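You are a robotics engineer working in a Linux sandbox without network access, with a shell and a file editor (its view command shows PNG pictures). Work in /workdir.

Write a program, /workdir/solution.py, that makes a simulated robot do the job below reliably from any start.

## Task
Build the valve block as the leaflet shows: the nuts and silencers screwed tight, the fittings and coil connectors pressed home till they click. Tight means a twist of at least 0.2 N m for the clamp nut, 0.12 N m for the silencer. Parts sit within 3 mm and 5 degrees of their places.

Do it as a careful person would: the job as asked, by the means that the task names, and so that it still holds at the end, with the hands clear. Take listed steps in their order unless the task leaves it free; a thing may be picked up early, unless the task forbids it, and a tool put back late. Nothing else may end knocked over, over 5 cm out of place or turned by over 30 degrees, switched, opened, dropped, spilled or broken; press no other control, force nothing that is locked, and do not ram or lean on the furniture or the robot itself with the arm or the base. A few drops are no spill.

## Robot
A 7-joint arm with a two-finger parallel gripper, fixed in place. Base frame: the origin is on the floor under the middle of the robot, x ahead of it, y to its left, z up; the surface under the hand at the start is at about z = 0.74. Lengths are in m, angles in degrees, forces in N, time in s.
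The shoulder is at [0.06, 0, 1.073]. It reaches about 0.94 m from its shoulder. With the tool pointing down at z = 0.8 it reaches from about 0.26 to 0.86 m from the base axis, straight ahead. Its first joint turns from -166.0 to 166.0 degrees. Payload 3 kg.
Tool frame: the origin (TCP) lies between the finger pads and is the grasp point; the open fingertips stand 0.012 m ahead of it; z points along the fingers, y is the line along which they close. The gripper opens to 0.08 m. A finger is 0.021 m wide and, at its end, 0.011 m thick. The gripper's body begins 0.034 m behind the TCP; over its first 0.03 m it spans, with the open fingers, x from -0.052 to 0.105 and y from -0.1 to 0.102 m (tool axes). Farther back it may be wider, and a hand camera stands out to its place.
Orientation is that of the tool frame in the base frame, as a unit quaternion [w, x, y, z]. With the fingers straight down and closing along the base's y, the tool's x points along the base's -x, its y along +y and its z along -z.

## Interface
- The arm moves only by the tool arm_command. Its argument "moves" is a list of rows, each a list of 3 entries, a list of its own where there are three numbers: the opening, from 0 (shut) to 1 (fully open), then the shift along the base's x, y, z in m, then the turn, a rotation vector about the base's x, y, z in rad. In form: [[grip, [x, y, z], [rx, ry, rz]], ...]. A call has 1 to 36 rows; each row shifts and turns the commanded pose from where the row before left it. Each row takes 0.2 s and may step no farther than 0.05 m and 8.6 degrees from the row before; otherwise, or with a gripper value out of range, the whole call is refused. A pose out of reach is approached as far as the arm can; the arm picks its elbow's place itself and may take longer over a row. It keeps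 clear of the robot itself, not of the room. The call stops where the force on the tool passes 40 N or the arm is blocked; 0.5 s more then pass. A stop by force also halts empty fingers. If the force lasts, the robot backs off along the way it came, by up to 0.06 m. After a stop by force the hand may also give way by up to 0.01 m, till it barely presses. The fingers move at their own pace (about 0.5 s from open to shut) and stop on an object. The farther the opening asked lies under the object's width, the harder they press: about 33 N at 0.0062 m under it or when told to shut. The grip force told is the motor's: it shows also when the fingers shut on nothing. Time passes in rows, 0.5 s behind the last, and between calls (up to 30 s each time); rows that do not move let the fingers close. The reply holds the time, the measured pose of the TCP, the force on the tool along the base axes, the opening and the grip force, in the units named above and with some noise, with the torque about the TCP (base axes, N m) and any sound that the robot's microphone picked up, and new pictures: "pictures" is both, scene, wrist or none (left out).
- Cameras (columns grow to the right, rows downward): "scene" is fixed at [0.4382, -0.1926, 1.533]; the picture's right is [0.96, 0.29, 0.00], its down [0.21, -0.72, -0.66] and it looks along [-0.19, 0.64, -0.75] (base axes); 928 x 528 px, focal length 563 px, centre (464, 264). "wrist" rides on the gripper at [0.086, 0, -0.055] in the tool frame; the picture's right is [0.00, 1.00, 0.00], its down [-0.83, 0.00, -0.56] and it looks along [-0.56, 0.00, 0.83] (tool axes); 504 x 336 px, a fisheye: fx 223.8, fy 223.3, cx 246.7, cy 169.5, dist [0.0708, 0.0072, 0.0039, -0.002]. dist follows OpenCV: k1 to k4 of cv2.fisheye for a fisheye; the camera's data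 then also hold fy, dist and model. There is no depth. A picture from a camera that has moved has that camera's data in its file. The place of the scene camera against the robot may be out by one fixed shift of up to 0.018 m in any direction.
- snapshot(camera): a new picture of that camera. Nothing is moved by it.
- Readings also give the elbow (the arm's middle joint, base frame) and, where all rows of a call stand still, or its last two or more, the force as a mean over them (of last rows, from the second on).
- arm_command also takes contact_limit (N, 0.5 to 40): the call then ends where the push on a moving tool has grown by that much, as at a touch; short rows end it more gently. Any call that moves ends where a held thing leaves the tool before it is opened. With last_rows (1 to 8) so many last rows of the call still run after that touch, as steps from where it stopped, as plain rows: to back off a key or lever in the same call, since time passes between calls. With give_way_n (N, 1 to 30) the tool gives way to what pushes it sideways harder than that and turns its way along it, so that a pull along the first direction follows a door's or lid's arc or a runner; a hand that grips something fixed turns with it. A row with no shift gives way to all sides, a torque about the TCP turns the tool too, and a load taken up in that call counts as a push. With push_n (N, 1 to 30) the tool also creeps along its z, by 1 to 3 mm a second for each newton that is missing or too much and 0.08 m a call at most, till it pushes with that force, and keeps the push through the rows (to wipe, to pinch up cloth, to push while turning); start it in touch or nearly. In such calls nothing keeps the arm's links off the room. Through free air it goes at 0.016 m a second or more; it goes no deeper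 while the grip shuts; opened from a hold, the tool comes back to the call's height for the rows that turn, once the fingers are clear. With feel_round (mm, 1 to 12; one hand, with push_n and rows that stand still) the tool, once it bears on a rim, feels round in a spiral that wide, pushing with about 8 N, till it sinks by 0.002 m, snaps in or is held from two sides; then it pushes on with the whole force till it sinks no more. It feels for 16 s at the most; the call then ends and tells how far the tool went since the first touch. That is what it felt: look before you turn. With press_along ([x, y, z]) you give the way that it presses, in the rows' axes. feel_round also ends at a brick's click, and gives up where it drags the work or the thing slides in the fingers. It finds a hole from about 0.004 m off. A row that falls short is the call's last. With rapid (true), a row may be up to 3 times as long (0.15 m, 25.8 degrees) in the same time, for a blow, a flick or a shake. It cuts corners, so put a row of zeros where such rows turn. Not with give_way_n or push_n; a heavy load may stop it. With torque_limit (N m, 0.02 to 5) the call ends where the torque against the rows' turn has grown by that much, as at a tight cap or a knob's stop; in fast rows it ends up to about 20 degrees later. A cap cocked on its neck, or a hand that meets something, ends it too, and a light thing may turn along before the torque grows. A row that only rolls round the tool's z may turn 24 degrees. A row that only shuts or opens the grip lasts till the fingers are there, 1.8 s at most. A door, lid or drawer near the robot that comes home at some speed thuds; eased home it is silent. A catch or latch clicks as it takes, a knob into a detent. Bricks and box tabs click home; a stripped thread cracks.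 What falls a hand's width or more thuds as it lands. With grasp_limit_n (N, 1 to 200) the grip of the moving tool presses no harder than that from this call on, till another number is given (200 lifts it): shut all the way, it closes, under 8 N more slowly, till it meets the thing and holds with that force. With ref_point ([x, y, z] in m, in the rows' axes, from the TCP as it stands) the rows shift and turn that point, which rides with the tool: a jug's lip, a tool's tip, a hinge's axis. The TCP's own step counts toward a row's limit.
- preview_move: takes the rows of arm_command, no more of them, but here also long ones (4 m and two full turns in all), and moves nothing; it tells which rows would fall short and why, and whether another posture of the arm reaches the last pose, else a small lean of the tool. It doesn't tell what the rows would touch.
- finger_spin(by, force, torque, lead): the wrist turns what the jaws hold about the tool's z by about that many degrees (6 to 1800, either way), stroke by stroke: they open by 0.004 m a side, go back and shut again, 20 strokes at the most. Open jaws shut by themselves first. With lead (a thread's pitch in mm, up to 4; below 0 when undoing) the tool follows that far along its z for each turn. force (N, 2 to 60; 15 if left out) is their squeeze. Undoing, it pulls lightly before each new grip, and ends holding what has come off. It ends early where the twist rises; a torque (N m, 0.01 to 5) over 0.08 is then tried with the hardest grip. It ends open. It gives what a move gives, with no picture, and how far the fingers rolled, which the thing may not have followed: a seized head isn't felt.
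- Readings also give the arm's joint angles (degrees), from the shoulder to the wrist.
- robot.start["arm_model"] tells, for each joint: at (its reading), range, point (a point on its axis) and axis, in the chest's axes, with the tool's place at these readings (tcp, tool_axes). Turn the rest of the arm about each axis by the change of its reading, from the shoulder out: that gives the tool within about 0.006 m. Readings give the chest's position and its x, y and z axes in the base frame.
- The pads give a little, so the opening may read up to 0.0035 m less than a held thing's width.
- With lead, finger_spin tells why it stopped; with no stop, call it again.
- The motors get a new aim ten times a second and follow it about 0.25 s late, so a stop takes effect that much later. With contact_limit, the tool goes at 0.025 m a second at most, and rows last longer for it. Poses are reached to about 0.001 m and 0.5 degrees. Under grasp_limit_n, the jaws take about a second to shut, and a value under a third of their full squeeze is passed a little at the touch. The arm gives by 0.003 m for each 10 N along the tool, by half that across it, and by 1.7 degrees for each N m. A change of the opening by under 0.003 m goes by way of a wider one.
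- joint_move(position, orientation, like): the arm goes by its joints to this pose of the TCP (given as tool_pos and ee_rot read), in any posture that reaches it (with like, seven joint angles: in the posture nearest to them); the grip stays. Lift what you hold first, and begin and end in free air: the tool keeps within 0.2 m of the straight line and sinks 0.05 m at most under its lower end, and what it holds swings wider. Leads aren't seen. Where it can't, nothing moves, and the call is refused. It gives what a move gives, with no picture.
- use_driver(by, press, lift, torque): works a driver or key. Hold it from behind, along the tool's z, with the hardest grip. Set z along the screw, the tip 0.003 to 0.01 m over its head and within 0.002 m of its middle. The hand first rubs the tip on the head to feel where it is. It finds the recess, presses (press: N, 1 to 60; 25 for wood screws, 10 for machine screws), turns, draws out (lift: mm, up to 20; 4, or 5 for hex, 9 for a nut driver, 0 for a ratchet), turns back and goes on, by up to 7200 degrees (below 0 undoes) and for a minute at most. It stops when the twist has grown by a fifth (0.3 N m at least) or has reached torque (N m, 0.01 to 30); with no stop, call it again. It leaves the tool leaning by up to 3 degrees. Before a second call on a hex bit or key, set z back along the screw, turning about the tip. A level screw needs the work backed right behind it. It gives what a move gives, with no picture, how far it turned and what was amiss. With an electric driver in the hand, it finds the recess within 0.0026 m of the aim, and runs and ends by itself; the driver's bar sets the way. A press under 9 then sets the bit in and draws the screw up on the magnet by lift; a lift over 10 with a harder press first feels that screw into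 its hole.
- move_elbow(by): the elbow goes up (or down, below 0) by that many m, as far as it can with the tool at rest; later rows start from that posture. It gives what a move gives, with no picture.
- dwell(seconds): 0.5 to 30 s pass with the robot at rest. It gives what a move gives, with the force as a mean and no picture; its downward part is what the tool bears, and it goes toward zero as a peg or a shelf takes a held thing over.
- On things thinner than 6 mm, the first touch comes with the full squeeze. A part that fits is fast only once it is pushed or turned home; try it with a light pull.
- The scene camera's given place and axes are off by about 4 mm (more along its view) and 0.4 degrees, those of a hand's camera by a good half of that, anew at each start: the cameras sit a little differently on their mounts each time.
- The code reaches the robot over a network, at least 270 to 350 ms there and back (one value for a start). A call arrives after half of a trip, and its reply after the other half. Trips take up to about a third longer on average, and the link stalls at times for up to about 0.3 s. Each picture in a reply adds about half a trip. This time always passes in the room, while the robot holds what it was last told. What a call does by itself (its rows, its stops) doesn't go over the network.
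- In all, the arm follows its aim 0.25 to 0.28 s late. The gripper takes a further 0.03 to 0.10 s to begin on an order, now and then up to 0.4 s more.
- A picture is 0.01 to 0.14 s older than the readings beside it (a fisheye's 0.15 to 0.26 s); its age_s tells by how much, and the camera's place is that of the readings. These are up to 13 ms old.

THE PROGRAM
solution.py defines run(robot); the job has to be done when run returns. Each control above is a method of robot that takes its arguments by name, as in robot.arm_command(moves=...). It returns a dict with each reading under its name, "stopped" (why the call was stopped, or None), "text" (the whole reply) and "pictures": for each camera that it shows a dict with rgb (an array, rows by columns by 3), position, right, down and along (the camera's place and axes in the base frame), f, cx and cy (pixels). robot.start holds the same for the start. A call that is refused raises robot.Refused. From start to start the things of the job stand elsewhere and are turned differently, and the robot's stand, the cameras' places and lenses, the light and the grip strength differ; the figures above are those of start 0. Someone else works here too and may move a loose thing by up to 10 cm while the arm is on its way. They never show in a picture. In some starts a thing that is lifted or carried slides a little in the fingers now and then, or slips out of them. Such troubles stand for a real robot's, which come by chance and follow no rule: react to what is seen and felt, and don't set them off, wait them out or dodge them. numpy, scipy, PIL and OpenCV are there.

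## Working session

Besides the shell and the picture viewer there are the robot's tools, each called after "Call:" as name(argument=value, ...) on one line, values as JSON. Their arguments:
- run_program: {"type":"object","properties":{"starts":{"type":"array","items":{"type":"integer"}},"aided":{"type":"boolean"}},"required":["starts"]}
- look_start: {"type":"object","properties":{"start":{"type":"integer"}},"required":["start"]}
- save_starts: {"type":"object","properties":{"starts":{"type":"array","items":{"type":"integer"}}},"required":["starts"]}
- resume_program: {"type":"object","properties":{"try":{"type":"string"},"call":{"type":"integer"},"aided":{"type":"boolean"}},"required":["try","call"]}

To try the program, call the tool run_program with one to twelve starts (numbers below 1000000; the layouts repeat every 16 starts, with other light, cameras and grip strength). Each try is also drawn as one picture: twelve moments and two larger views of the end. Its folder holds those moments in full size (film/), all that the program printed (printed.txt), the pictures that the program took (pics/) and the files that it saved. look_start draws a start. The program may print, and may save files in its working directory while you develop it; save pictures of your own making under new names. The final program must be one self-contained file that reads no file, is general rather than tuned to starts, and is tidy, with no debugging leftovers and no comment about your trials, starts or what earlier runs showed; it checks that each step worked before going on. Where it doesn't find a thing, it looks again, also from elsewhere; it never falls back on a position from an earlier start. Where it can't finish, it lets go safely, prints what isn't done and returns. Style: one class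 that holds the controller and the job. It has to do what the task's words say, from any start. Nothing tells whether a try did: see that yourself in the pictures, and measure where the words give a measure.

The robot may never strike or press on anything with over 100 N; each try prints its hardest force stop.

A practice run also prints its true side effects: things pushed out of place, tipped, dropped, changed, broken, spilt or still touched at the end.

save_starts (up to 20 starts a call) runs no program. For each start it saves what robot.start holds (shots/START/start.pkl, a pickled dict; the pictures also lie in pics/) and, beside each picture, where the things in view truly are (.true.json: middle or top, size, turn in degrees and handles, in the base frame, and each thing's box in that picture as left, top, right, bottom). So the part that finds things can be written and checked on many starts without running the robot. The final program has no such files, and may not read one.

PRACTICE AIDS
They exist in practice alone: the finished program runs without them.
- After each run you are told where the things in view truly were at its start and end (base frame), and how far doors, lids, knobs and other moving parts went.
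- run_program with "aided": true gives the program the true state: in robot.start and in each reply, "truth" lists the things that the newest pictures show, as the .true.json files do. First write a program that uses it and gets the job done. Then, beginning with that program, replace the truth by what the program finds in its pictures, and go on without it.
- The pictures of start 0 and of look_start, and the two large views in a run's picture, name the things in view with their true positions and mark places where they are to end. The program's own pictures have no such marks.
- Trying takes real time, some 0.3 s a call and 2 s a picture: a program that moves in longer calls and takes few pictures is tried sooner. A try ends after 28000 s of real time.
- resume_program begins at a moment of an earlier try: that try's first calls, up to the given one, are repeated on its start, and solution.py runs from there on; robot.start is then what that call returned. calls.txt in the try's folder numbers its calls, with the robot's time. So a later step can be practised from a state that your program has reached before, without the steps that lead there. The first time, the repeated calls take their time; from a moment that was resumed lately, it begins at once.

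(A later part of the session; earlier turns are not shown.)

```bash
cd /workdir; cat dev/e4.py; cat dev/cam.py; cat dev/fit0.py; cat dev/sheet.py
```

```text
TAB={0: (265.0, 357.0, -45.0), 1: (336.0, 357.0, -45.0), 2: (336.0, 286.0, -45.0), 3: (371.0, 392.0, -45.0), 4: (336.1, 356.6, -45.0), 5: (336.0, 428.0, -45.0), 6: (590.0, 165.0, -90.0), 7: (265.0, 428.0, -45.0), 8: (301.0, 392.0, -45.0), 9: (340.0, 265.0, -90.0), 10: (407.0, 428.0, -45.0), 11: (371.0, 463.0, -45.0), 12: (265.0, 428.0, -45.0), 13: (265.0, 499.0, -45.0), 14: (371.1, 392.6, -45.0), 15: (407.1, 356.6, -45.0)}
def run(robot):
    b=Core(robot); n=int(os.getcwd().split('start')[-1]); mx,my,myaw=TAB[n%16]; rng=np.random.default_rng(n)
    M=shift(mx,my,740)@turn(Z,myaw); sh=apply(inv(M),np.array([60.,0,740]))
    def az(x,y): return np.degrees(np.arctan2(y-sh[1],x-sh[0]))
    allt={}
    def view(tag,x,y,z,yaw,tilt=0):
        g=M@down(x,y,z,yaw,tilt)
        if not b.posture(g)[1][0]: print('skip',tag); return
        try: r=b.swing(g)
        except robot.Refused as e: print('refused',tag,e); return
        p=b.snap(tag); p['M']=M; return p
    for c in ('scene','wrist'):
        pic=dict(robot.start['pictures'][c]); pic.update(tag='start',cam=c,tool=b.tool,M=M,truth=robot.start['truth'],width=0.08); b.shots.append(pic)
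    g=b.aim.copy(); g[:3,3]=apply(M,np.array([0,60,310.])); b.glide(g); print(b.now['joint angles']); b.snap('mid')
    def survey(t):
        view(t+'1',0,0,215,90); view(t+'2',-170,0,215,90); view(t+'4',-150,130,215,115); view(t+'5',200,130,215,70); view(t+'3',170,0,215,90)
    survey('A'); a=az(0,0)
    view('C0',0,0,170,a); view('C1',0,30,120,a); view('C2',30,0,120,a-85); view('C3',-30,0,120,a+85); view('C4',0,60,130,a,-25); view('C5',0,-30,130,a,25)
    b.up(955); b.snap('scene','scene')
    T=[]
    for s in b.shots:
        for t in s['truth']:
            c=apply(inv(M),np.array(t['centre'])*1000)
            if t['name'] not in('valve manifold','leaflet','parts holder','wooden rest') and not any(np.linalg.norm(c-u[1])<8 for u in T): T.append((t,c))
    near=[(t,c) for t,c in T if c[0]>-230 and 300<np.linalg.norm(c[:2]-sh[:2])<760 and c[1]<235]
    for i in rng.permutation(len(near))[:5]:
        t,c=near[i]; a=az(*c[:2])+rng.uniform(-30,30); view('H '+t['name'],c[0],c[1],130,a)
    b.up(900); k=0
    for i in rng.permutation(len(near)):
        t,c=near[i]
        if k==4 or t['tilt']>10 or c[1]<-60 or c[1]>200 or c[0]>280: continue
        h={'silencer':27,'push-in fitting':26,'clamp nut':15,'clamp bar':25}.get(t['name'],21)
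        if t['name']=='clamp bar': continue
        yaws=[t['yaw']-myaw+90*j for j in range(4)] if t['name'] in('solenoid valve','blanking block','coil connector') else [0,45,90,135,180]
        def free(yaw):
            loc=[(apply(turn(Z,-yaw),u-c),s) for s,u in T if s is not t]
            if any(abs(l[0])<40 and abs(l[1])<75 for l,s in loc): return False
            ends=[c+apply(turn(Z,yaw),np.array(e)) for e in ([0,110,0],[0,-110,0],[-110,0,0],[0,55,0],[0,-55,0])]
            return all(e[1]<270 and e[0]>-350 and not(abs(e[0])<150 and abs(e[1])<65) for e in ends) and abs((yaw-az(*c[:2])+180)%360-180)<100
        yaws=[y for y in yaws if free(y)]
        if not yaws: continue
        k+=1; yaw=yaws[0]; long=t['size'][1]>0.05 and round((yaw-t['yaw']+myaw)/90)%2==0
        b.opening=75 if long else 45
        if view('H '+t['name'],c[0],c[1],130,yaw) is None: continue
        b.up(740+h+30); r=b.up(740+h,speed=25,contact_limit=4)
        if not r['stopped']:
            b.grip(0); b.up(740+h+30); b.snap('held '+t['name']); b.up(740+h+rng.uniform(55,90)); b.glide(b.aim@turn(Y,rng.uniform(0,30))@turn(X,rng.uniform(-15,15))); print('drop',t['name'],t['centre'],b.tool[2,3]); b.grip(80)
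        b.up(900)
    b.opening=80; b.up(955); survey('B'); b.snap('scene','scene')
    b.save()
import numpy as np, cv2, pickle
from scipy.spatial.transform import Rotation as Rot
class Cam:
    def __init__(s,pic,dp=None,dw=None):
        s.img=pic['rgb']; s.pos=np.array(pic['position'],float)
        A=np.array([pic['right'],pic['down'],pic['along']],float); u,_,vt=np.linalg.svd(A); s.A=u@vt
        if dp is not None:
            s.pos=s.pos+s.A.T@dp; s.A=Rot.from_rotvec(dw).as_matrix()@s.A
        s.f=np.array([pic['f'],pic.get('fy',pic['f'])]); s.c=np.array([pic['cx'],pic['cy']]); s.k=pic.get('dist')
    def proj(s,P):
        q=(np.asarray(P,float)-s.pos)@s.A.T
        if s.k is None: return q[...,:2]/q[...,2:]*s.f+s.c
        r=np.hypot(q[...,0],q[...,1])+1e-12; th=np.arctan2(r,q[...,2]); t2=th*th; k=s.k
        d=th*(1+t2*(k[0]+t2*(k[1]+t2*(k[2]+t2*k[3]))))
        return q[...,:2]*(d/r)[...,None]*s.f+s.c
    def ray(s,uv):
        m=(np.asarray(uv,float)-s.c)/s.f
        if s.k is None: q=np.concatenate([m,np.ones(m.shape[:-1]+(1,))],-1)
        else:
            d=np.hypot(m[...,0],m[...,1])+1e-12; th=d.copy(); k=s.k
            for _ in range(8):
                t2=th*th; th=d/(1+t2*(k[0]+t2*(k[1]+t2*(k[2]+t2*k[3]))))
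            q=np.concatenate([m*(np.sin(th)/d)[...,None],np.cos(th)[...,None]],-1)
        q=q@s.A; return q/np.linalg.norm(q,axis=-1,keepdims=True)
    def onz(s,uv,z):
        d=s.ray(uv); return s.pos+d*((z-s.pos[2])/d[...,2])[...,None]
    def warp(s,O,ex,ey,xr,yr,res):
        xs=np.arange(xr[0],xr[1],res); ys=np.arange(yr[1],yr[0],-res)
        P=O+xs[None,:,None]*ex+ys[:,None,None]*ey; uv=s.proj(P).astype(np.float32)
        return cv2.remap(s.img,uv[...,0],uv[...,1],cv2.INTER_CUBIC)
def tri(cams,uvs):
    A=0;b=0
    for c,uv in zip(cams,uvs):
        d=c.ray(uv); M=np.eye(3)-np.outer(d,d); A=A+M; b=b+M@c.pos
    return np.linalg.solve(A,b)
def Rz(a): return Rot.from_euler('z',a,degrees=True).as_matrix()
import sys; sys.path.insert(0,'/workdir/dev')
from cam import *
from scipy.optimize import least_squares
from scipy.ndimage import map_coordinates, gaussian_filter
def ngon(n,r,c=(0,0),ph=0):
    a=np.radians(ph)+2*np.pi*np.arange(n)/n; return np.c_[np.cos(a),np.sin(a)]*r+c
def rect(w,l,c=(0,0)): return np.array([[w,l],[-w,l],[-w,-l],[w,-l]])/2+c
def prism(out,z0,z1,top=1.,smooth=False,flat=False,m=4):
    c=out.mean(0); lo=np.c_[out,np.full(len(out),z0)]; hi=np.c_[(out-c)*top+c,np.full(len(out),z1)]
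    n=len(out); up=np.array([0,0,1.]); E=[]
    if flat:
        for i in range(n): E.append((hi[i],hi[(i+1)%n],up,up,0,1 if smooth else m))
        return dict(E=E,planes=None)
    N=np.cross(np.roll(lo,-1,0)-lo,hi-lo); N/=np.linalg.norm(N,axis=1,keepdims=True)
    for i in range(n):
        j=(i+1)%n; k=1 if smooth else m
        E+=[(hi[i],hi[j],N[i],up,0,k),(lo[i],lo[j],N[i],-up,0,k),(lo[i],hi[i],N[i],N[i-1],smooth,4)]
    return dict(E=E,planes=np.r_[np.c_[N,(N*lo).sum(1)],[[0,0,1,z1],[0,0,-1,-z0]]])
def build(prs):
    P=[];T=[];N1=[];N2=[];S=[]
    for pr in prs:
        for a,b,n1,n2,sm,k in pr['E']:
            for t in (np.arange(k)+.5)/k:
                P.append(a+(b-a)*t);T.append((b-a)/np.linalg.norm(b-a));N1.append(n1);N2.append(n2);S.append(sm)
    return dict(P=np.array(P),T=np.array(T),N1=np.array(N1),N2=np.array(N2),S=np.array(S,bool),planes=[p['planes'] for p in prs if p['planes'] is not None])
def visible(m,eye):
    d=eye-m['P']; f1=(d*m['N1']).sum(1)>0; f2=(d*m['N2']).sum(1)>0
    v=np.where(m['S'],f1!=f2,f1|f2)
    for pl in m['planes']:
        num=pl[:,3]-0.05-m['P']@pl[:,:3].T; den=d@pl[:,:3].T; t=num/np.where(abs(den)<1e-9,1e-9,den)
        t0=np.where(den<0,t,0).max(1); t1=np.where(den>0,t,1).min(1); v&=~(t0<t1)
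    return v
def find(cam,P,T,rng):
    uv=cam.proj(P); t=cam.proj(P+T*1e-4)-uv; t/=np.linalg.norm(t,axis=1,keepdims=True); n=np.c_[-t[:,1],t[:,0]]
    s=np.arange(-rng-1,rng+1.01,0.25); q=(uv[:,None]+s[None,:,None]*n[:,None]).astype(np.float32)
    if not hasattr(cam,'L'): cam.L=cv2.GaussianBlur(cam.img.astype(np.float32),(0,0),0.6)
    pr=cv2.remap(cam.L,q[...,0],q[...,1],cv2.INTER_CUBIC)
    g=np.linalg.norm(pr[:,4:]-pr[:,:-4],axis=2); s=s[2:-2]; w=g*np.exp(-.5*(s/rng)**2)
    pk=np.zeros_like(g,bool); pk[:,1:-1]=(g[:,1:-1]>=g[:,:-2])&(g[:,1:-1]>g[:,2:]); w=w*pk
    k=w.argmax(1).clip(1,len(s)-2); i=np.arange(len(P)); a,b,c=g[i,k-1],g[i,k],g[i,k+1]
    off=s[k]+0.25*np.clip(0.5*(a-c)/np.minimum(a-2*b+c,-1e-6),-1,1)
    ok=(w.max(1)>4)&(uv[:,0]>8)&(uv[:,0]<cam.img.shape[1]-8)&(uv[:,1]>6)&(uv[:,1]<cam.img.shape[0]-6)
    if cam.k is not None: ok&=np.linalg.norm(uv-cam.c,axis=1)<235
    return uv+off[:,None]*n,n,np.minimum(b/20,1)*ok
def fit(S,mk,x0,free,rngs=(5,3,2,2,1.5,1.5),mask=None,prior=None):
    """mk(x)-> list per view of (prisms,R,t); x has cam offsets c0..c5"""
    x=dict(x0)
    def setup(x):
        cams=[Cam(s,np.array([x['c0'],x['c1'],x['c2']])*1e-3,np.radians([x['c3'],x['c4'],x['c5']])) if s.get('dist') is not None else Cam(s) for s in S]
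        prs,poses=mk(x); return cams,build(prs),poses
    for rng in rngs:
        cams,m,poses=setup(x); obs=[]
        for k,(c,(R,t)) in enumerate(zip(cams,poses)):
            v=visible(m,R.T@(c.pos-t)*1000)
            if mask: v&=mask(m['P'],k)
            q,n,w=find(c,m['P'][v]@R.T/1000+t,m['T'][v]@R.T,rng); obs.append((v,q,n,w))
        def res(z):
            y=dict(x); y.update(zip(free,z)); cams,m,poses=setup(y)
            r=[((c.proj(m['P'][v]@R.T/1000+t)-q)*n).sum(1)*w for c,(R,t),(v,q,n,w) in zip(cams,poses,obs)]
            return np.concatenate(r+[[(y[k]-x0[k])*0.05 for k in free]])
        z=np.array([x[k] for k in free],float); r0=res(z); J=np.array([(res(z+e*0.02)-r0)/0.02 for e in np.eye(len(z))]).T
        d=np.zeros(len(z))
        for _ in range(10):
            r=r0+J@d; W=1/(1+(r/(0.25*rng))**2); H=J.T@(J*W[:,None]); d=-np.linalg.solve(H,J.T@(W*r0))
        x.update(zip(free,z+d))
    sd=np.sqrt(np.diag(np.linalg.inv(H)))*0.4
    print(' '.join(f'{k}={x[k]:.2f}({e:.2f})' for k,e in zip(free,sd)),'mad',np.median(abs(r[r!=0])).round(3))
    return x,setup(x)
def draw(cams,m,poses,sc=3,pad=8,size=None):
    out=[]
    for c,(R,t) in zip(cams,poses):
        v=visible(m,R.T@(c.pos-t)*1000); uv=c.proj(m['P'][v]@R.T/1000+t)
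        if size:
            ce=(uv.min(0)+uv.max(0))/2; h=(uv.max(0)-uv.min(0)).max()/2+pad; sc=size/(2*h); lo=ce-h; sz=(size,size)
        else: lo=np.zeros(2); sz=(int(c.img.shape[1]*sc),int(c.img.shape[0]*sc))
        im=cv2.warpAffine(c.img[:,:,::-1].copy(),np.array([[sc,0,-lo[0]*sc],[0,sc,-lo[1]*sc]]),sz,flags=cv2.INTER_CUBIC)
        for q in (uv-lo)*sc: cv2.circle(im,(int(q[0]*16),int(q[1]*16)),16,(0,255,0),-1,shift=4)
        out.append(im)
    return out
def sheet(ims,cols,name='pics/s.png'):
    ims=list(ims)
    while len(ims)%cols: ims.append(ims[0]*0)
    cv2.imwrite(name,np.vstack([np.hstack(ims[k:k+cols]) for k in range(0,len(ims),cols)]))
import sys,pickle,cv2,numpy as np
S=pickle.load(open(sys.argv[1]+'/shots.pkl','rb'))
idx=eval(sys.argv[2]); sc=float(sys.argv[3]); cols=int(sys.argv[4])
crop=eval(sys.argv[5]) if len(sys.argv)>5 else None
ims=[]
for i in idx:
    im=S[i]['rgb'][:,:,::-1]
    if crop: im=im[crop[1]:crop[3],crop[0]:crop[2]]
    im=cv2.resize(im,None,fx=sc,fy=sc,interpolation=cv2.INTER_CUBIC)
    cv2.putText(im,f"{i} {S[i].get('tag')}",(5,18),0,0.6,(0,255,255),2); ims.append(im)
while len(ims)%cols: ims.append(ims[0]*0)
cv2.imwrite('pics/s.png',np.vstack([np.hstack(ims[k:k+cols]) for k in range(0,len(ims),cols)]))
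```

```bash
cd /workdir; python3 -c "
import pickle
for n in range(8):
    S=pickle.load(open(f'runs/016_start{n}/shots.pkl','rb'))
    print(n,[ (i,s['tag']) for i,s in enumerate(S)])
S=pickle.load(open(f'runs/016_start0/shots.pkl','rb'))
print(S[3].keys()); print(S[3]['truth'][:3])
"; python3 dev/sheet.py runs/016_start0 "range(2,8)" 1.25 3
```

```text
0 [(0, 'start'), (1, 'start'), (2, 'mid'), (3, 'A1'), (4, 'A2'), (5, 'A4'), (6, 'A5'), (7, 'A3'), (8, 'C0'), (9, 'C1'), (10, 'C2'), (11, 'C3'), (12, 'C4'), (13, 'C5'), (14, 'scene'), (15, 'H clamp nut'), (16, 'H silencer'), (17, 'H clamp bar'), (18, 'H push-in fitting'), (19, 'H clamp nut'), (20, 'H clamp nut'), (21, 'held clamp nut'), (22, 'B1'), (23, 'B2'), (24, 'B4'), (25, 'B5'), (26, 'B3'), (27, 'scene')]
1 [(0, 'start'), (1, 'start'), (2, 'mid'), (3, 'A1'), (4, 'A2'), (5, 'A4'), (6, 'A5'), (7, 'A3'), (8, 'C0'), (9, 'C1'), (10, 'C2'), (11, 'C3'), (12, 'C4'), (13, 'C5'), (14, 'scene'), (15, 'H push-in fitting'), (16, 'H silencer'), (17, 'H push-in fitting'), (18, 'H solenoid valve'), (19, 'H clamp bar'), (20, 'H silencer'), (21, 'held silencer'), (22, 'H coil connector'), (23, 'held coil connector'), (24, 'H solenoid valve'), (25, 'H clamp nut'), (26, 'held clamp nut'), (27, 'B1'), (28, 'B2'), (29, 'B4'), (30, 'B5'), (31, 'B3'), (32, 'scene')]
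2 [(0, 'start'), (1, 'start'), (2, 'mid'), (3, 'A1'), (4, 'A2'), (5, 'A4'), (6, 'A5'), (7, 'A3'), (8, 'C0'), (9, 'C1'), (10, 'C2'), (11, 'C3'), (12, 'C4'), (13, 'C5'), (14, 'scene'), (15, 'H solenoid valve'), (16, 'H push-in fitting'), (17, 'H silencer'), (18, 'H solenoid valve'), (19, 'H silencer'), (20, 'H solenoid valve'), (21, 'held solenoid valve'), (22, 'H solenoid valve'), (23, 'held solenoid valve'), (24, 'H coil connector'), (25, 'held coil connector'), (26, 'H push-in fitting'), (27, 'held push-in fitting'), (28, 'B1'), (29, 'B2'), (30, 'B4'), (31, 'B5'), (32, 'B3'), (33, 'scene')]
3 [(0, 'start'), (1, 'start'), (2, 'mid'), (3, 'A1'), (4, 'A2'), (5, 'A4'), (6, 'A5'), (7, 'A3'), (8, 'C0'), (9, 'C1'), (10, 'C2'), (11, 'C3'), (12, 'C4'), (13, 'C5'), (14, 'scene'), (15, 'H coil connector'), (16, 'H push-in fitting'), (17, 'H solenoid valve'), (18, 'H clamp bar'), (19, 'H solenoid valve'), (20, 'H silencer'), (21, 'H clamp nut'), (22, 'held clamp nut'), (23, 'H push-in fitting'), (24, 'held push-in fitting'), (25, 'H coil connector'), (26, 'held coil connector'), (27, 'B1'), (28, 'B2'), (29, 'B4'), (30, 'B5'), (31, 'B3'), (32, 'scene')]
4 [(0, 'start'), (1, 'start'), (2, 'mid'), (3, 'A1'), (4, 'A2'), (5, 'A4'), (6, 'A5'), (7, 'A3'), (8, 'C0'), (9, 'C1'), (10, 'C2'), (11, 'C3'), (12, 'C4'), (13, 'C5'), (14, 'scene'), (15, 'H clamp nut'), (16, 'H clamp bar'), (17, 'H coil connector'), (18, 'H clamp nut'), (19, 'H coil connector'), (20, 'H clamp nut'), (21, 'held clamp nut'), (22, 'H clamp nut'), (23, 'held clamp nut'), (24, 'B1'), (25, 'B2'), (26, 'B4'), (27, 'B5'), (28, 'B3'), (29, 'scene')]
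5 [(0, 'start'), (1, 'start'), (2, 'mid'), (3, 'A1'), (4, 'A2'), (5, 'A4'), (6, 'A5'), (7, 'A3'), (8, 'C0'), (9, 'C1'), (10, 'C2'), (11, 'C3'), (12, 'C4'), (13, 'C5'), (14, 'scene'), (15, 'H push-in fitting'), (16, 'H blanking block'), (17, 'H clamp bar'), (18, 'H coil connector'), (19, 'H silencer'), (20, 'H clamp nut'), (21, 'held clamp nut'), (22, 'H coil connector'), (23, 'held coil connector'), (24, 'H push-in fitting'), (25, 'held push-in fitting'), (26, 'H push-in fitting'), (27, 'held push-in fitting'), (28, 'B1'), (29, 'B2'), (30, 'B4'), (31, 'B5'), (32, 'B3'), (33, 'scene')]
6 [(0, 'start'), (1, 'start'), (2, 'mid'), (3, 'A1'), (4, 'A2'), (5, 'A4'), (6, 'A5'), (7, 'A3'), (8, 'C0'), (9, 'C1'), (10, 'C2'), (11, 'C3'), (12, 'C4'), (13, 'C5'), (14, 'scene'), (15, 'H clamp nut'), (16, 'H push-in fitting'), (17, 'H clamp bar'), (18, 'H coil connector'), (19, 'H silencer'), (20, 'H solenoid valve'), (21, 'held solenoid valve'), (22, 'H silencer'), (23, 'held silencer'), (24, 'B1'), (25, 'B2'), (26, 'B4'), (27, 'B5'), (28, 'B3'), (29, 'scene')]
7 [(0, 'start'), (1, 'start'), (2, 'mid'), (3, 'A1'), (4, 'A2'), (5, 'A4'), (6, 'A5'), (7, 'A3'), (8, 'C0'), (9, 'C1'), (10, 'C2'), (11, 'C3'), (12, 'C5'), (13, 'scene'), (14, 'H push-in fitting'), (15, 'H solenoid valve'), (16, 'H push-in fitting'), (17, 'H solenoid valve'), (18, 'H clamp nut'), (19, 'H push-in fitting'), (20, 'held push-in fitting'), (21, 'H solenoid valve'), (22, 'held solenoid valve'), (23, 'H solenoid valve'), (24, 'held solenoid valve'), (25, 'B1'), (26, 'B2'), (27, 'B4'), (28, 'B5'), (29, 'B3'), (30, 'scene')]
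dict_keys(['position', 'right', 'down', 'along', 'f', 'cx', 'cy', 'fy', 'dist', 'model', 'age_s', 'rgb', 'tag', 'cam', 'tool', 'width', 'truth', 'q', 't', 'M'])
[{'name': 'solenoid valve', 'centre': [0.059, 0.563, 0.763], 'size': [0.022, 0.056, 0.047], 'yaw': -137.0, 'tilt': 0, 'foot_top_z': [0.74, 0.787]}, {'name': 'solenoid valve', 'centre': [0.289, 0.651, 0.763], 'size': [0.022, 0.056, 0.047], 'yaw': -25.0, 'tilt': 0, 'foot_top_z': [0.74, 0.787]}, {'name': 'blanking block', 'centre': [0.134, 0.532, 0.753], 'size': [0.022, 0.056, 0.026], 'yaw': 48.0, 'tilt': 0, 'foot_top_z': [0.74, 0.766]}]
```

View /workdir/pics/s.png

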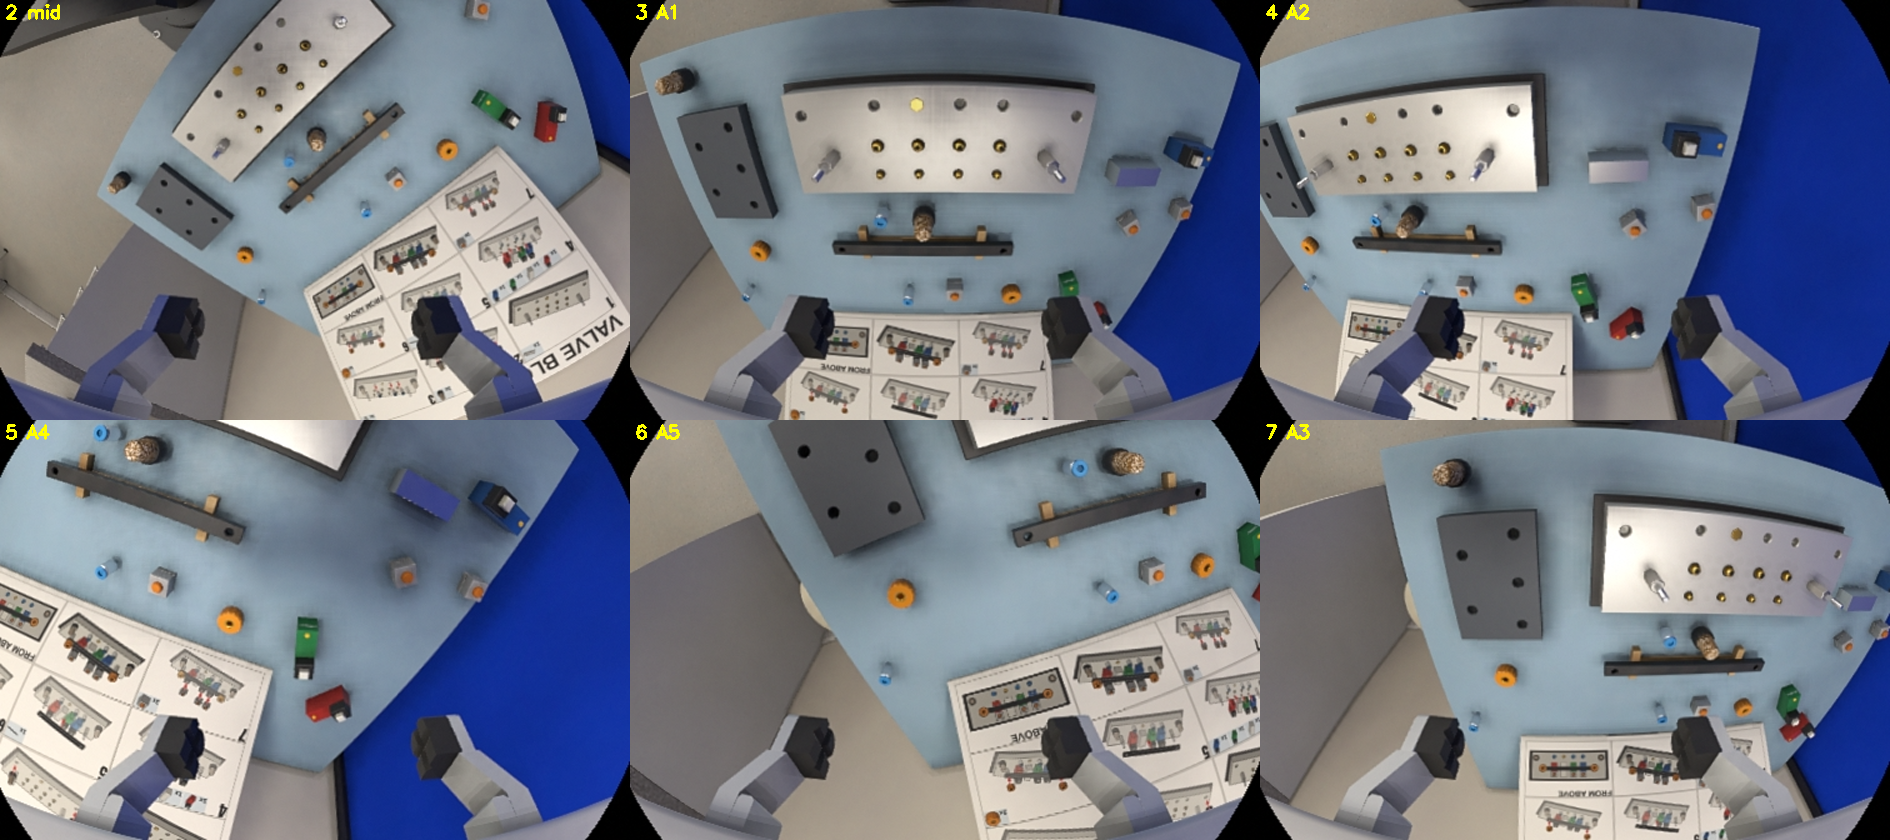

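Call:
run_program(starts=[8,9,10,27,12,13,14,31], aided=true)

```text
start 8: the program ran to its end; ended at 117 s after 82 calls; force stops 0; side effects: none; picture: runs/017_start8/film.png
truly, at the start (base frame, m): solenoid valve middle [0.172, 0.558, 0.763], turned 140.0 degrees; solenoid valve middle [0.133, 0.625, 0.763], turned -50.0 degrees; blanking block middle [0.321, 0.819, 0.753], turned 48.0 degrees; solenoid valve middle [0.361, 0.618, 0.763], turned -55.0 degrees; clamp bar middle [0.452, 0.459, 0.755], turned 114.0 degrees; clamp nut middle [0.46, 0.566, 0.748], turned 111.0 degrees; clamp nut middle [0.62, 0.29, 0.748], turned 153.0 degrees; silencer middle [0.441, 0.132, 0.763], turned 3.0 degrees; silencer middle [0.582, 0.385, 0.763], turned -38.0 degrees; push-in fitting middle [0.449, 0.298, 0.756], turned 149.0 degrees; push-in fitting middle [0.375, 0.204, 0.756], turned 77.0 degrees; push-in fitting middle [0.277, 0.536, 0.756], turned 16.0 degrees; coil connector middle [0.263, 0.665, 0.753], turned -133.0 degrees; coil connector middle [0.064, 0.578, 0.753], turned 101.0 degrees; coil connector middle [0.305, 0.578, 0.753], turned -164.0 degrees; valve manifold middle [0.301, 0.392, 0.78], turned -45.0 degrees
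truly, at the end (base frame, m): solenoid valve middle [0.172, 0.558, 0.763], turned 140.0 degrees; solenoid valve middle [0.133, 0.625, 0.763], turned -50.0 degrees; blanking block middle [0.321, 0.819, 0.753], turned 48.0 degrees; solenoid valve middle [0.361, 0.618, 0.763], turned -55.0 degrees; clamp bar middle [0.452, 0.459, 0.755], turned 114.0 degrees; clamp nut middle [0.46, 0.566, 0.748], turned 111.0 degrees; clamp nut middle [0.62, 0.29, 0.748], turned 153.0 degrees; silencer middle [0.441, 0.132, 0.763], turned 3.0 degrees; silencer middle [0.629, 0.341, 0.763], turned 132.0 degrees; push-in fitting middle [0.494, 0.318, 0.747], turned 160.0 degrees; push-in fitting middle [0.375, 0.204, 0.756], turned 77.0 degrees; push-in fitting middle [0.277, 0.536, 0.756], turned 16.0 degrees; coil connector middle [0.299, 0.599, 0.751], turned -81.0 degrees; coil connector middle [0.064, 0.578, 0.753], turned 101.0 degrees; coil connector middle [0.313, 0.563, 0.753], turned 156.0 degrees; parts holder middle [0.491, 0.237, 0.748], turned -45.0 degrees
[56.5, -3.7, 0.5, 126.3, 0.2, 57.4, 56.9]
drop coil connector [0.263, 0.665, 0.753] 837.5
drop push-in fitting [0.449, 0.298, 0.756] 853.0
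drop silencer [0.582, 0.385, 0.763] 832.5

start 9: the program ran to its end; ended at 115 s after 82 calls; force stops 0; side effects: vb silencer on the floor; picture: runs/017_start9/film.png
truly, at the start (base frame, m): solenoid valve middle [0.5, 0.583, 0.763], turned 177.0 degrees; solenoid valve middle [0.542, 0.384, 0.763], turned -114.0 degrees; blanking block middle [0.572, 0.521, 0.753], turned 41.0 degrees; solenoid valve middle [0.283, 0.471, 0.763], turned 129.0 degrees; clamp bar middle [0.456, 0.276, 0.757], turned -91.0 degrees; clamp nut middle [0.551, 0.081, 0.748], turned -152.0 degrees; clamp nut middle [0.508, 0.16, 0.748], turned 161.0 degrees; silencer middle [0.5, -0.014, 0.763], turned 34.0 degrees; silencer middle [0.632, -0.028, 0.763], turned -116.0 degrees; push-in fitting middle [0.546, 0.228, 0.756], turned 67.0 degrees; push-in fitting middle [0.234, 0.097, 0.756], turned 4.0 degrees; push-in fitting middle [0.529, 0.337, 0.756], turned -32.0 degrees; coil connector middle [0.375, 0.562, 0.753], turned -92.0 degrees; coil connector middle [0.511, 0.271, 0.753], turned -17.0 degrees; coil connector middle [0.351, 0.487, 0.753], turned -33.0 degrees; valve manifold middle [0.34, 0.265, 0.78], turned -90.0 degrees
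truly, at the end (base frame, m): solenoid valve middle [0.5, 0.583, 0.763], turned 177.0 degrees; solenoid valve middle [0.542, 0.384, 0.763], turned -114.0 degrees; blanking block middle [0.572, 0.521, 0.753], turned 41.0 degrees; solenoid valve middle [0.283, 0.471, 0.763], turned 129.0 degrees; clamp bar middle [0.456, 0.276, 0.757], turned -91.0 degrees; clamp nut middle [0.551, 0.081, 0.748], turned -152.0 degrees; clamp nut middle [0.563, 0.185, 0.748], turned 155.0 degrees; silencer middle [0.632, -0.028, 0.763], turned -116.0 degrees; push-in fitting middle [0.546, 0.228, 0.756], turned 67.0 degrees; push-in fitting middle [0.234, 0.097, 0.756], turned 4.0 degrees; push-in fitting middle [0.52, 0.329, 0.747], turned -31.0 degrees; coil connector middle [0.375, 0.562, 0.753], turned -92.0 degrees; coil connector middle [0.511, 0.271, 0.753], turned -17.0 degrees; coil connector middle [0.351, 0.487, 0.753], turned -33.0 degrees; parts holder middle [0.365, 0.02, 0.748], turned -90.0 degrees; valve manifold middle [0.34, 0.265, 0.78], turned -90.0 degrees
[53.4, -19.3, -14.8, 141.8, -5.6, 57.1, 42.4]
drop clamp nut [0.508, 0.16, 0.748] 820.8
drop silencer [0.5, -0.014, 0.763] 847.9
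drop push-in fitting [0.529, 0.337, 0.756] 855.9

start 10: the program ran to its end; ended at 117 s after 82 calls; force stops 0; side effects: none; picture: runs/017_start10/film.png
truly, at the start (base frame, m): solenoid valve middle [0.386, 0.752, 0.763], turned 30.0 degrees; solenoid valve middle [0.31, 0.668, 0.763], turned -36.0 degrees; blanking block middle [0.461, 0.626, 0.753], turned 94.0 degrees; solenoid valve middle [0.173, 0.566, 0.763], turned 52.0 degrees; clamp bar middle [0.512, 0.479, 0.757], turned -47.0 degrees; clamp nut middle [0.391, 0.608, 0.748], turned 146.0 degrees; clamp nut middle [0.685, 0.362, 0.748], turned 0.0 degrees; silencer middle [0.606, 0.466, 0.763], turned 77.0 degrees; silencer middle [0.724, 0.4, 0.763], turned 101.0 degrees; push-in fitting middle [0.687, 0.453, 0.756], turned 160.0 degrees; push-in fitting middle [0.53, 0.202, 0.756], turned 77.0 degrees; push-in fitting middle [0.558, 0.175, 0.756], turned -8.0 degrees; coil connector middle [0.523, 0.597, 0.753], turned -45.0 degrees; coil connector middle [0.402, 0.673, 0.753], turned 166.0 degrees; coil connector middle [0.281, 0.585, 0.753], turned 147.0 degrees; valve manifold middle [0.407, 0.428, 0.78], turned -45.0 degrees
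truly, at the end (base frame, m): solenoid valve middle [0.386, 0.752, 0.763], turned 30.0 degrees; solenoid valve middle [0.31, 0.668, 0.763], turned -36.0 degrees; blanking block middle [0.475, 0.626, 0.753], turned 31.0 degrees; solenoid valve middle [0.173, 0.566, 0.763], turned 52.0 degrees; clamp bar middle [0.512, 0.479, 0.757], turned -47.0 degrees; clamp nut middle [0.391, 0.608, 0.748], turned 146.0 degrees; clamp nut middle [0.684, 0.363, 0.748], turned 2.0 degrees; silencer middle [0.723, 0.447, 0.753], turned 76.0 degrees; silencer middle [0.75, 0.365, 0.752], turned 27.0 degrees; push-in fitting middle [0.719, 0.468, 0.747], turned 104.0 degrees; push-in fitting middle [0.53, 0.202, 0.756], turned 77.0 degrees; push-in fitting middle [0.558, 0.175, 0.756], turned -8.0 degrees; coil connector middle [0.523, 0.597, 0.753], turned -45.0 degrees; coil connector middle [0.402, 0.673, 0.753], turned 166.0 degrees; coil connector middle [0.281, 0.585, 0.753], turned 147.0 degrees; parts holder middle [0.598, 0.272, 0.748], turned -45.0 degrees
[50.0, 11.9, 0.4, 106.0, -0.1, 62.2, 50.4]
drop clamp nut [0.685, 0.362, 0.748] 843.1999999999999
drop silencer [0.606, 0.466, 0.763] 826.6
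drop blanking block [0.461, 0.626, 0.753] 846.6

start 27: the program ran to its end; ended at 102 s after 71 calls; force stops 0; side effects: none; picture: runs/017_start27/film.png
truly, at the start (base frame, m): solenoid valve middle [0.266, 0.667, 0.763], turned 122.0 degrees; solenoid valve middle [0.189, 0.687, 0.763], turned 97.0 degrees; blanking block middle [0.222, 0.588, 0.753], turned -176.0 degrees; solenoid valve middle [0.134, 0.657, 0.763], turned 47.0 degrees; clamp bar middle [0.467, 0.586, 0.751], turned -85.0 degrees; clamp nut middle [0.318, 0.384, 0.748], turned -57.0 degrees; clamp nut middle [0.647, 0.401, 0.748], turned 45.0 degrees; silencer middle [0.619, 0.552, 0.763], turned 165.0 degrees; silencer middle [0.473, 0.236, 0.752], turned 130.0 degrees; push-in fitting middle [0.409, 0.308, 0.756], turned -29.0 degrees; push-in fitting middle [0.499, 0.459, 0.756], turned 11.0 degrees; push-in fitting middle [0.661, 0.278, 0.756], turned 176.0 degrees; coil connector middle [0.323, 0.715, 0.753], turned 152.0 degrees; coil connector middle [0.264, 0.438, 0.753], turned -90.0 degrees; coil connector middle [0.366, 0.809, 0.753], turned -121.0 degrees
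truly, at the end (base frame, m): solenoid valve middle [0.266, 0.667, 0.763], turned 122.0 degrees; solenoid valve middle [0.189, 0.687, 0.763], turned 97.0 degrees; blanking block middle [0.143, 0.594, 0.753], turned -143.0 degrees; solenoid valve middle [0.134, 0.657, 0.763], turned 47.0 degrees; clamp bar middle [0.467, 0.586, 0.751], turned -85.0 degrees; clamp nut middle [0.318, 0.384, 0.748], turned -57.0 degrees; clamp nut middle [0.619, 0.432, 0.748], turned 56.0 degrees; silencer middle [0.619, 0.552, 0.763], turned 165.0 degrees; silencer middle [0.473, 0.236, 0.752], turned 130.0 degrees; push-in fitting middle [0.409, 0.308, 0.756], turned -29.0 degrees; push-in fitting middle [0.499, 0.459, 0.756], turned 11.0 degrees; push-in fitting middle [0.661, 0.278, 0.756], turned 176.0 degrees; coil connector middle [0.323, 0.715, 0.753], turned 152.0 degrees; coil connector middle [0.264, 0.438, 0.753], turned -90.0 degrees; coil connector middle [0.366, 0.809, 0.753], turned -121.0 degrees; parts holder middle [0.573, 0.295, 0.748], turned -47.0 degrees
[29.4, 13.7, 27.3, 105.8, -7.1, 62.2, 59.3]
drop clamp nut [0.647, 0.401, 0.748] 820.6
drop blanking block [0.222, 0.588, 0.753] 838.5

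start 12: the program ran to its end; ended at 104 s after 69 calls; force stops 0; side effects: none; picture: runs/017_start12/film.png
truly, at the start (base frame, m): solenoid valve middle [0.139, 0.591, 0.763], turned 68.0 degrees; solenoid valve middle [0.232, 0.604, 0.763], turned 138.0 degrees; blanking block middle [0.107, 0.684, 0.753], turned -50.0 degrees; solenoid valve middle [0.165, 0.736, 0.763], turned 111.0 degrees; clamp bar middle [0.351, 0.507, 0.752], turned 149.0 degrees; clamp nut middle [0.468, 0.423, 0.748], turned -148.0 degrees; clamp nut middle [0.406, 0.165, 0.748], turned -31.0 degrees; silencer middle [0.172, 0.389, 0.763], turned -56.0 degrees; silencer middle [0.519, 0.365, 0.763], turned -3.0 degrees; push-in fitting middle [0.608, 0.41, 0.756], turned -77.0 degrees; push-in fitting middle [0.488, 0.49, 0.756], turned -146.0 degrees; push-in fitting middle [0.332, 0.658, 0.756], turned 127.0 degrees; coil connector middle [0.241, 0.732, 0.753], turned -70.0 degrees; coil connector middle [0.281, 0.706, 0.753], turned -160.0 degrees; coil connector middle [0.212, 0.683, 0.753], turned -179.0 degrees; parts holder middle [0.456, 0.272, 0.748], turned -45.0 degrees
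truly, at the end (base frame, m): solenoid valve middle [0.169, 0.574, 0.755], turned 135.0 degrees; solenoid valve middle [0.232, 0.604, 0.763], turned 138.0 degrees; blanking block middle [0.107, 0.684, 0.753], turned -50.0 degrees; solenoid valve middle [0.165, 0.736, 0.763], turned 111.0 degrees; clamp bar middle [0.351, 0.507, 0.752], turned 149.0 degrees; clamp nut middle [0.468, 0.423, 0.748], turned -148.0 degrees; clamp nut middle [0.406, 0.165, 0.748], turned -31.0 degrees; silencer middle [0.172, 0.389, 0.763], turned -56.0 degrees; silencer middle [0.593, 0.429, 0.753], turned -54.0 degrees; push-in fitting middle [0.608, 0.41, 0.756], turned -77.0 degrees; push-in fitting middle [0.488, 0.49, 0.756], turned -146.0 degrees; push-in fitting middle [0.332, 0.658, 0.756], turned 127.0 degrees; coil connector middle [0.241, 0.732, 0.753], turned -70.0 degrees; coil connector middle [0.281, 0.706, 0.753], turned -160.0 degrees; coil connector middle [0.212, 0.683, 0.753], turned -179.0 degrees; parts holder middle [0.456, 0.272, 0.748], turned -45.0 degrees
[43.1, -1.3, 19.1, 123.4, 0.3, 57.9, 62.1]
skip C4
drop solenoid valve [0.139, 0.591, 0.763] 840.0999999999999
drop silencer [0.519, 0.365, 0.763] 853.0

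start 13: the program ran to its end; ended at 72 s after 49 calls; force stops 0; side effects: none; picture: runs/017_start13/film.png
truly, at the start (base frame, m): solenoid valve middle [0.282, 0.838, 0.763], turned 39.0 degrees; solenoid valve middle [0.033, 0.685, 0.763], turned -178.0 degrees; blanking block middle [0.131, 0.724, 0.753], turned 9.0 degrees; solenoid valve middle [0.297, 0.714, 0.763], turned -72.0 degrees; clamp bar middle [0.399, 0.595, 0.757], turned -50.0 degrees; clamp nut middle [0.267, 0.642, 0.748], turned -42.0 degrees; clamp nut middle [0.541, 0.511, 0.748], turned -142.0 degrees; silencer middle [0.605, 0.456, 0.763], turned 40.0 degrees; silencer middle [0.431, 0.47, 0.763], turned -15.0 degrees; push-in fitting middle [0.324, 0.573, 0.756], turned -26.0 degrees; push-in fitting middle [0.309, 0.335, 0.756], turned -13.0 degrees; push-in fitting middle [0.428, 0.241, 0.756], turned -59.0 degrees; coil connector middle [0.18, 0.809, 0.753], turned 104.0 degrees; coil connector middle [0.152, 0.651, 0.753], turned -30.0 degrees; coil connector middle [0.267, 0.761, 0.753], turned 70.0 degrees; parts holder middle [0.456, 0.343, 0.748], turned -45.0 degrees
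truly, at the end (base frame, m): solenoid valve middle [0.282, 0.838, 0.763], turned 39.0 degrees; solenoid valve middle [0.033, 0.685, 0.763], turned -178.0 degrees; blanking block middle [0.131, 0.724, 0.753], turned 9.0 degrees; solenoid valve middle [0.297, 0.714, 0.763], turned -72.0 degrees; clamp bar middle [0.399, 0.595, 0.757], turned -50.0 degrees; clamp nut middle [0.267, 0.642, 0.748], turned -42.0 degrees; clamp nut middle [0.541, 0.511, 0.748], turned -142.0 degrees; silencer middle [0.605, 0.456, 0.763], turned 40.0 degrees; silencer middle [0.431, 0.47, 0.763], turned -15.0 degrees; push-in fitting middle [0.324, 0.573, 0.756], turned -26.0 degrees; push-in fitting middle [0.309, 0.335, 0.756], turned -13.0 degrees; push-in fitting middle [0.428, 0.241, 0.756], turned -59.0 degrees; coil connector middle [0.18, 0.809, 0.753], turned 104.0 degrees; coil connector middle [0.152, 0.651, 0.753], turned -30.0 degrees; coil connector middle [0.267, 0.761, 0.753], turned 70.0 degrees; parts holder middle [0.456, 0.343, 0.748], turned -45.0 degrees
[57.8, 9.3, 8.1, 109.9, -1.6, 61.0, 66.6]

start 14: the program ran to its end; ended at 135 s after 93 calls; force stops 0; side effects: none; picture: runs/017_start14/film.png
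truly, at the start (base frame, m): solenoid valve middle [0.219, 0.611, 0.763], turned -66.0 degrees; solenoid valve middle [0.179, 0.496, 0.763], turned -123.0 degrees; blanking block middle [0.333, 0.579, 0.753], turned 126.0 degrees; solenoid valve middle [0.449, 0.635, 0.763], turned -85.0 degrees; clamp bar middle [0.483, 0.437, 0.757], turned -39.0 degrees; clamp nut middle [0.487, 0.523, 0.748], turned -143.0 degrees; clamp nut middle [0.67, 0.302, 0.748], turned -103.0 degrees; silencer middle [0.53, 0.307, 0.763], turned -45.0 degrees; silencer middle [0.608, 0.338, 0.763], turned 167.0 degrees; push-in fitting middle [0.596, 0.444, 0.756], turned -25.0 degrees; push-in fitting middle [0.675, 0.432, 0.756], turned -125.0 degrees; push-in fitting middle [0.403, 0.241, 0.756], turned 175.0 degrees; coil connector middle [0.384, 0.671, 0.753], turned 166.0 degrees; coil connector middle [0.56, 0.534, 0.753], turned 166.0 degrees; coil connector middle [0.236, 0.696, 0.753], turned -106.0 degrees; parts holder middle [0.562, 0.237, 0.748], turned -45.0 degrees
truly, at the end (base frame, m): solenoid valve middle [0.219, 0.611, 0.763], turned -66.0 degrees; solenoid valve middle [0.179, 0.496, 0.763], turned -123.0 degrees; blanking block middle [0.38, 0.565, 0.751], turned -108.0 degrees; solenoid valve middle [0.449, 0.635, 0.763], turned -85.0 degrees; clamp bar middle [0.483, 0.437, 0.757], turned -39.0 degrees; clamp nut middle [0.489, 0.534, 0.754], turned 176.0 degrees; clamp nut middle [0.643, 0.305, 0.748], turned -105.0 degrees; silencer middle [0.53, 0.307, 0.763], turned -45.0 degrees; silencer middle [0.63, 0.337, 0.752], turned 50.0 degrees; push-in fitting middle [0.596, 0.444, 0.756], turned -25.0 degrees; push-in fitting middle [0.675, 0.432, 0.756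], turned -125.0 degrees; push-in fitting middle [0.403, 0.241, 0.756], turned 175.0 degrees; coil connector middle [0.384, 0.671, 0.753], turned 166.0 degrees; coil connector middle [0.56, 0.534, 0.753], turned 166.0 degrees; coil connector middle [0.236, 0.696, 0.753], turned -106.0 degrees; parts holder middle [0.562, 0.237, 0.748], turned -45.0 degrees
[18.9, 4.0, 32.7, 117.4, -2.6, 59.4, 52.9]
drop clamp nut [0.67, 0.302, 0.748] 820.6999999999999
drop blanking block [0.333, 0.579, 0.753] 835.4
drop silencer [0.608, 0.338, 0.763] 823.2
drop clamp nut [0.487, 0.523, 0.748] 816.0

start 31: the program ran to its end; ended at 142 s after 93 calls; force stops 0; side effects: none; picture: runs/017_start31/film.png
truly, at the start (base frame, m): solenoid valve middle [0.314, 0.538, 0.763], turned -17.0 degrees; solenoid valve middle [0.132, 0.525, 0.763], turned 113.0 degrees; blanking block middle [0.417, 0.596, 0.753], turned -96.0 degrees; solenoid valve middle [0.58, 0.48, 0.763], turned -116.0 degrees; clamp bar middle [0.526, 0.429, 0.757], turned -48.0 degrees; clamp nut middle [0.695, 0.402, 0.748], turned 67.0 degrees; clamp nut middle [0.477, 0.164, 0.748], turned -85.0 degrees; silencer middle [0.723, 0.294, 0.763], turned 58.0 degrees; silencer middle [0.669, 0.326, 0.763], turned -102.0 degrees; push-in fitting middle [0.612, 0.311, 0.756], turned 104.0 degrees; push-in fitting middle [0.679, 0.181, 0.756], turned 160.0 degrees; push-in fitting middle [0.429, 0.454, 0.756], turned 158.0 degrees; coil connector middle [0.231, 0.506, 0.753], turned -109.0 degrees; coil connector middle [0.344, 0.653, 0.753], turned 69.0 degrees; coil connector middle [0.53, 0.554, 0.753], turned -70.0 degrees; parts holder middle [0.598, 0.201, 0.748], turned -45.0 degrees
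truly, at the end (base frame, m): solenoid valve middle [0.314, 0.538, 0.763], turned -17.0 degrees; solenoid valve middle [0.132, 0.525, 0.763], turned 113.0 degrees; blanking block middle [0.418, 0.604, 0.751], turned -2.0 degrees; solenoid valve middle [0.58, 0.48, 0.763], turned -116.0 degrees; clamp bar middle [0.526, 0.429, 0.757], turned -48.0 degrees; clamp nut middle [0.695, 0.402, 0.748], turned 67.0 degrees; clamp nut middle [0.477, 0.164, 0.748], turned -85.0 degrees; silencer middle [0.756, 0.393, 0.753], turned -142.0 degrees; silencer middle [0.683, 0.363, 0.752], turned -122.0 degrees; push-in fitting middle [0.774, 0.345, 0.747], turned -160.0 degrees; push-in fitting middle [0.679, 0.181, 0.756], turned 160.0 degrees; push-in fitting middle [0.429, 0.454, 0.756], turned 158.0 degrees; coil connector middle [0.231, 0.506, 0.753], turned -109.0 degrees; coil connector middle [0.344, 0.653, 0.753], turned 69.0 degrees; coil connector middle [0.53, 0.554, 0.753], turned -70.0 degrees; parts holder middle [0.598, 0.201, 0.748], turned -45.0 degrees
[19.8, 3.2, 26.4, 118.1, -1.8, 59.2, 47.2]
drop silencer [0.723, 0.294, 0.763] 833.6
drop blanking block [0.417, 0.596, 0.753] 847.6
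drop silencer [0.669, 0.326, 0.763] 843.4000000000001
drop push-in fitting [0.612, 0.311, 0.756] 841.6
```

```bash
cd /workdir; cat > dev/data.py <<'E'
import pickle,glob,numpy as np
RUNS={n:f'/workdir/runs/016_start{n}' for n in range(8)}
RUNS.update({n%16:f'/workdir/runs/017_start{n}' for n in (8,9,10,27,12,13,14,31)})
def load(n): return pickle.load(open(RUNS[n]+'/shots.pkl','rb'))
E
python3 - <<'E'
import sys; sys.path.insert(0,'dev')
from data import *; import cv2
ims=[]
for n in range(16):
    S=load(n); s=[x for x in S if x['tag']=='A1'][0]
    im=s['rgb'][:,:,::-1].copy(); cv2.putText(im,str(n),(5,20),0,0.7,(0,255,255),2); ims.append(im)
cv2.imwrite('pics/s.png',np.vstack([np.hstack(ims[k:k+4]) for k in range(0,16,4)]))
E
cat dev/layouts.py | head -60
```

```text
import json,glob,numpy as np,cv2,pickle
def Rz(a):
    a=np.radians(a); return np.array([[np.cos(a),-np.sin(a)],[np.sin(a),np.cos(a)]])
L={}
for i in range(16):
    T=[]
    for f in glob.glob(f'shots/{i}/pics/*.true.json')+glob.glob(f'shots/{i+16}/pics/*.true.json'):
        for t in json.load(open(f))['things']:
            if not any(u['name']==t['name'] and np.linalg.norm(np.subtract(u['centre'],t['centre']))<0.01 for u in T): T.append(t)
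    m=[t for t in T if 'manifold' in t['name']]
    if m: M=np.array(m[0]['centre'][:2]); yaw=m[0]['yaw']
    else:
        h=[t for t in T if 'holder' in t['name']][0]; yaw=h['yaw']; M=np.array(h['centre'][:2])-Rz(yaw)@[0.245,0.025]
    L[i]=dict(M=M,yaw=yaw,T=T)
pickle.dump(L,open('dev/layouts.pkl','wb'))
col={'solenoid valve':(0,0,255),'blanking block':(150,150,150),'clamp bar':(0,0,0),'clamp nut':(0,140,255),'silencer':(30,80,130),'push-in fitting':(255,100,0),'coil connector':(200,0,200),'valve manifold':(90,90,90),'parts holder':(60,60,60),'wooden rest':(0,200,200)}
ims=[]
for i,l in L.items():
    im=np.full((340,500,3),255,np.uint8); f=lambda p:(np.array(p)*[640,-640]+[250,230]).astype(np.int32)
    cv2.polylines(im,[f([[-.355,-.117],[.355,-.117],[.355,.4],[-.355,.4]])],True,(200,200,0))
    A=Rz(l['yaw']); sh=A.T@(np.array([0.06,0])-l['M']); cv2.circle(im,tuple(f(sh)),int(.8*640),(0,200,0)); cv2.circle(im,tuple(f(sh)),int(.25*640),(0,200,0))
    cv2.polylines(im,[f([[-.148,-.057],[.148,-.057],[.148,.057],[-.148,.057]])],True,(0,0,0))
    for t in l['T']:
        c=A.T@(np.array(t['centre'][:2])-l['M']); s=np.array(t['size'][:2])/2
        q=np.array([[1,1],[-1,1],[-1,-1],[1,-1]])*s@Rz(t['yaw']-l['yaw']).T+c
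        cv2.polylines(im,[f(q)],True,col[t['name']],3 if t['tilt']>20 else 1)
    cv2.putText(im,f"{i} sh {sh.round(2)}",(10,330),0,.5,(0,0,0)); ims.append(im)
cv2.imwrite('pics/s.png',np.vstack([np.hstack(ims[k:k+4]) for k in range(0,16,4)]))
```

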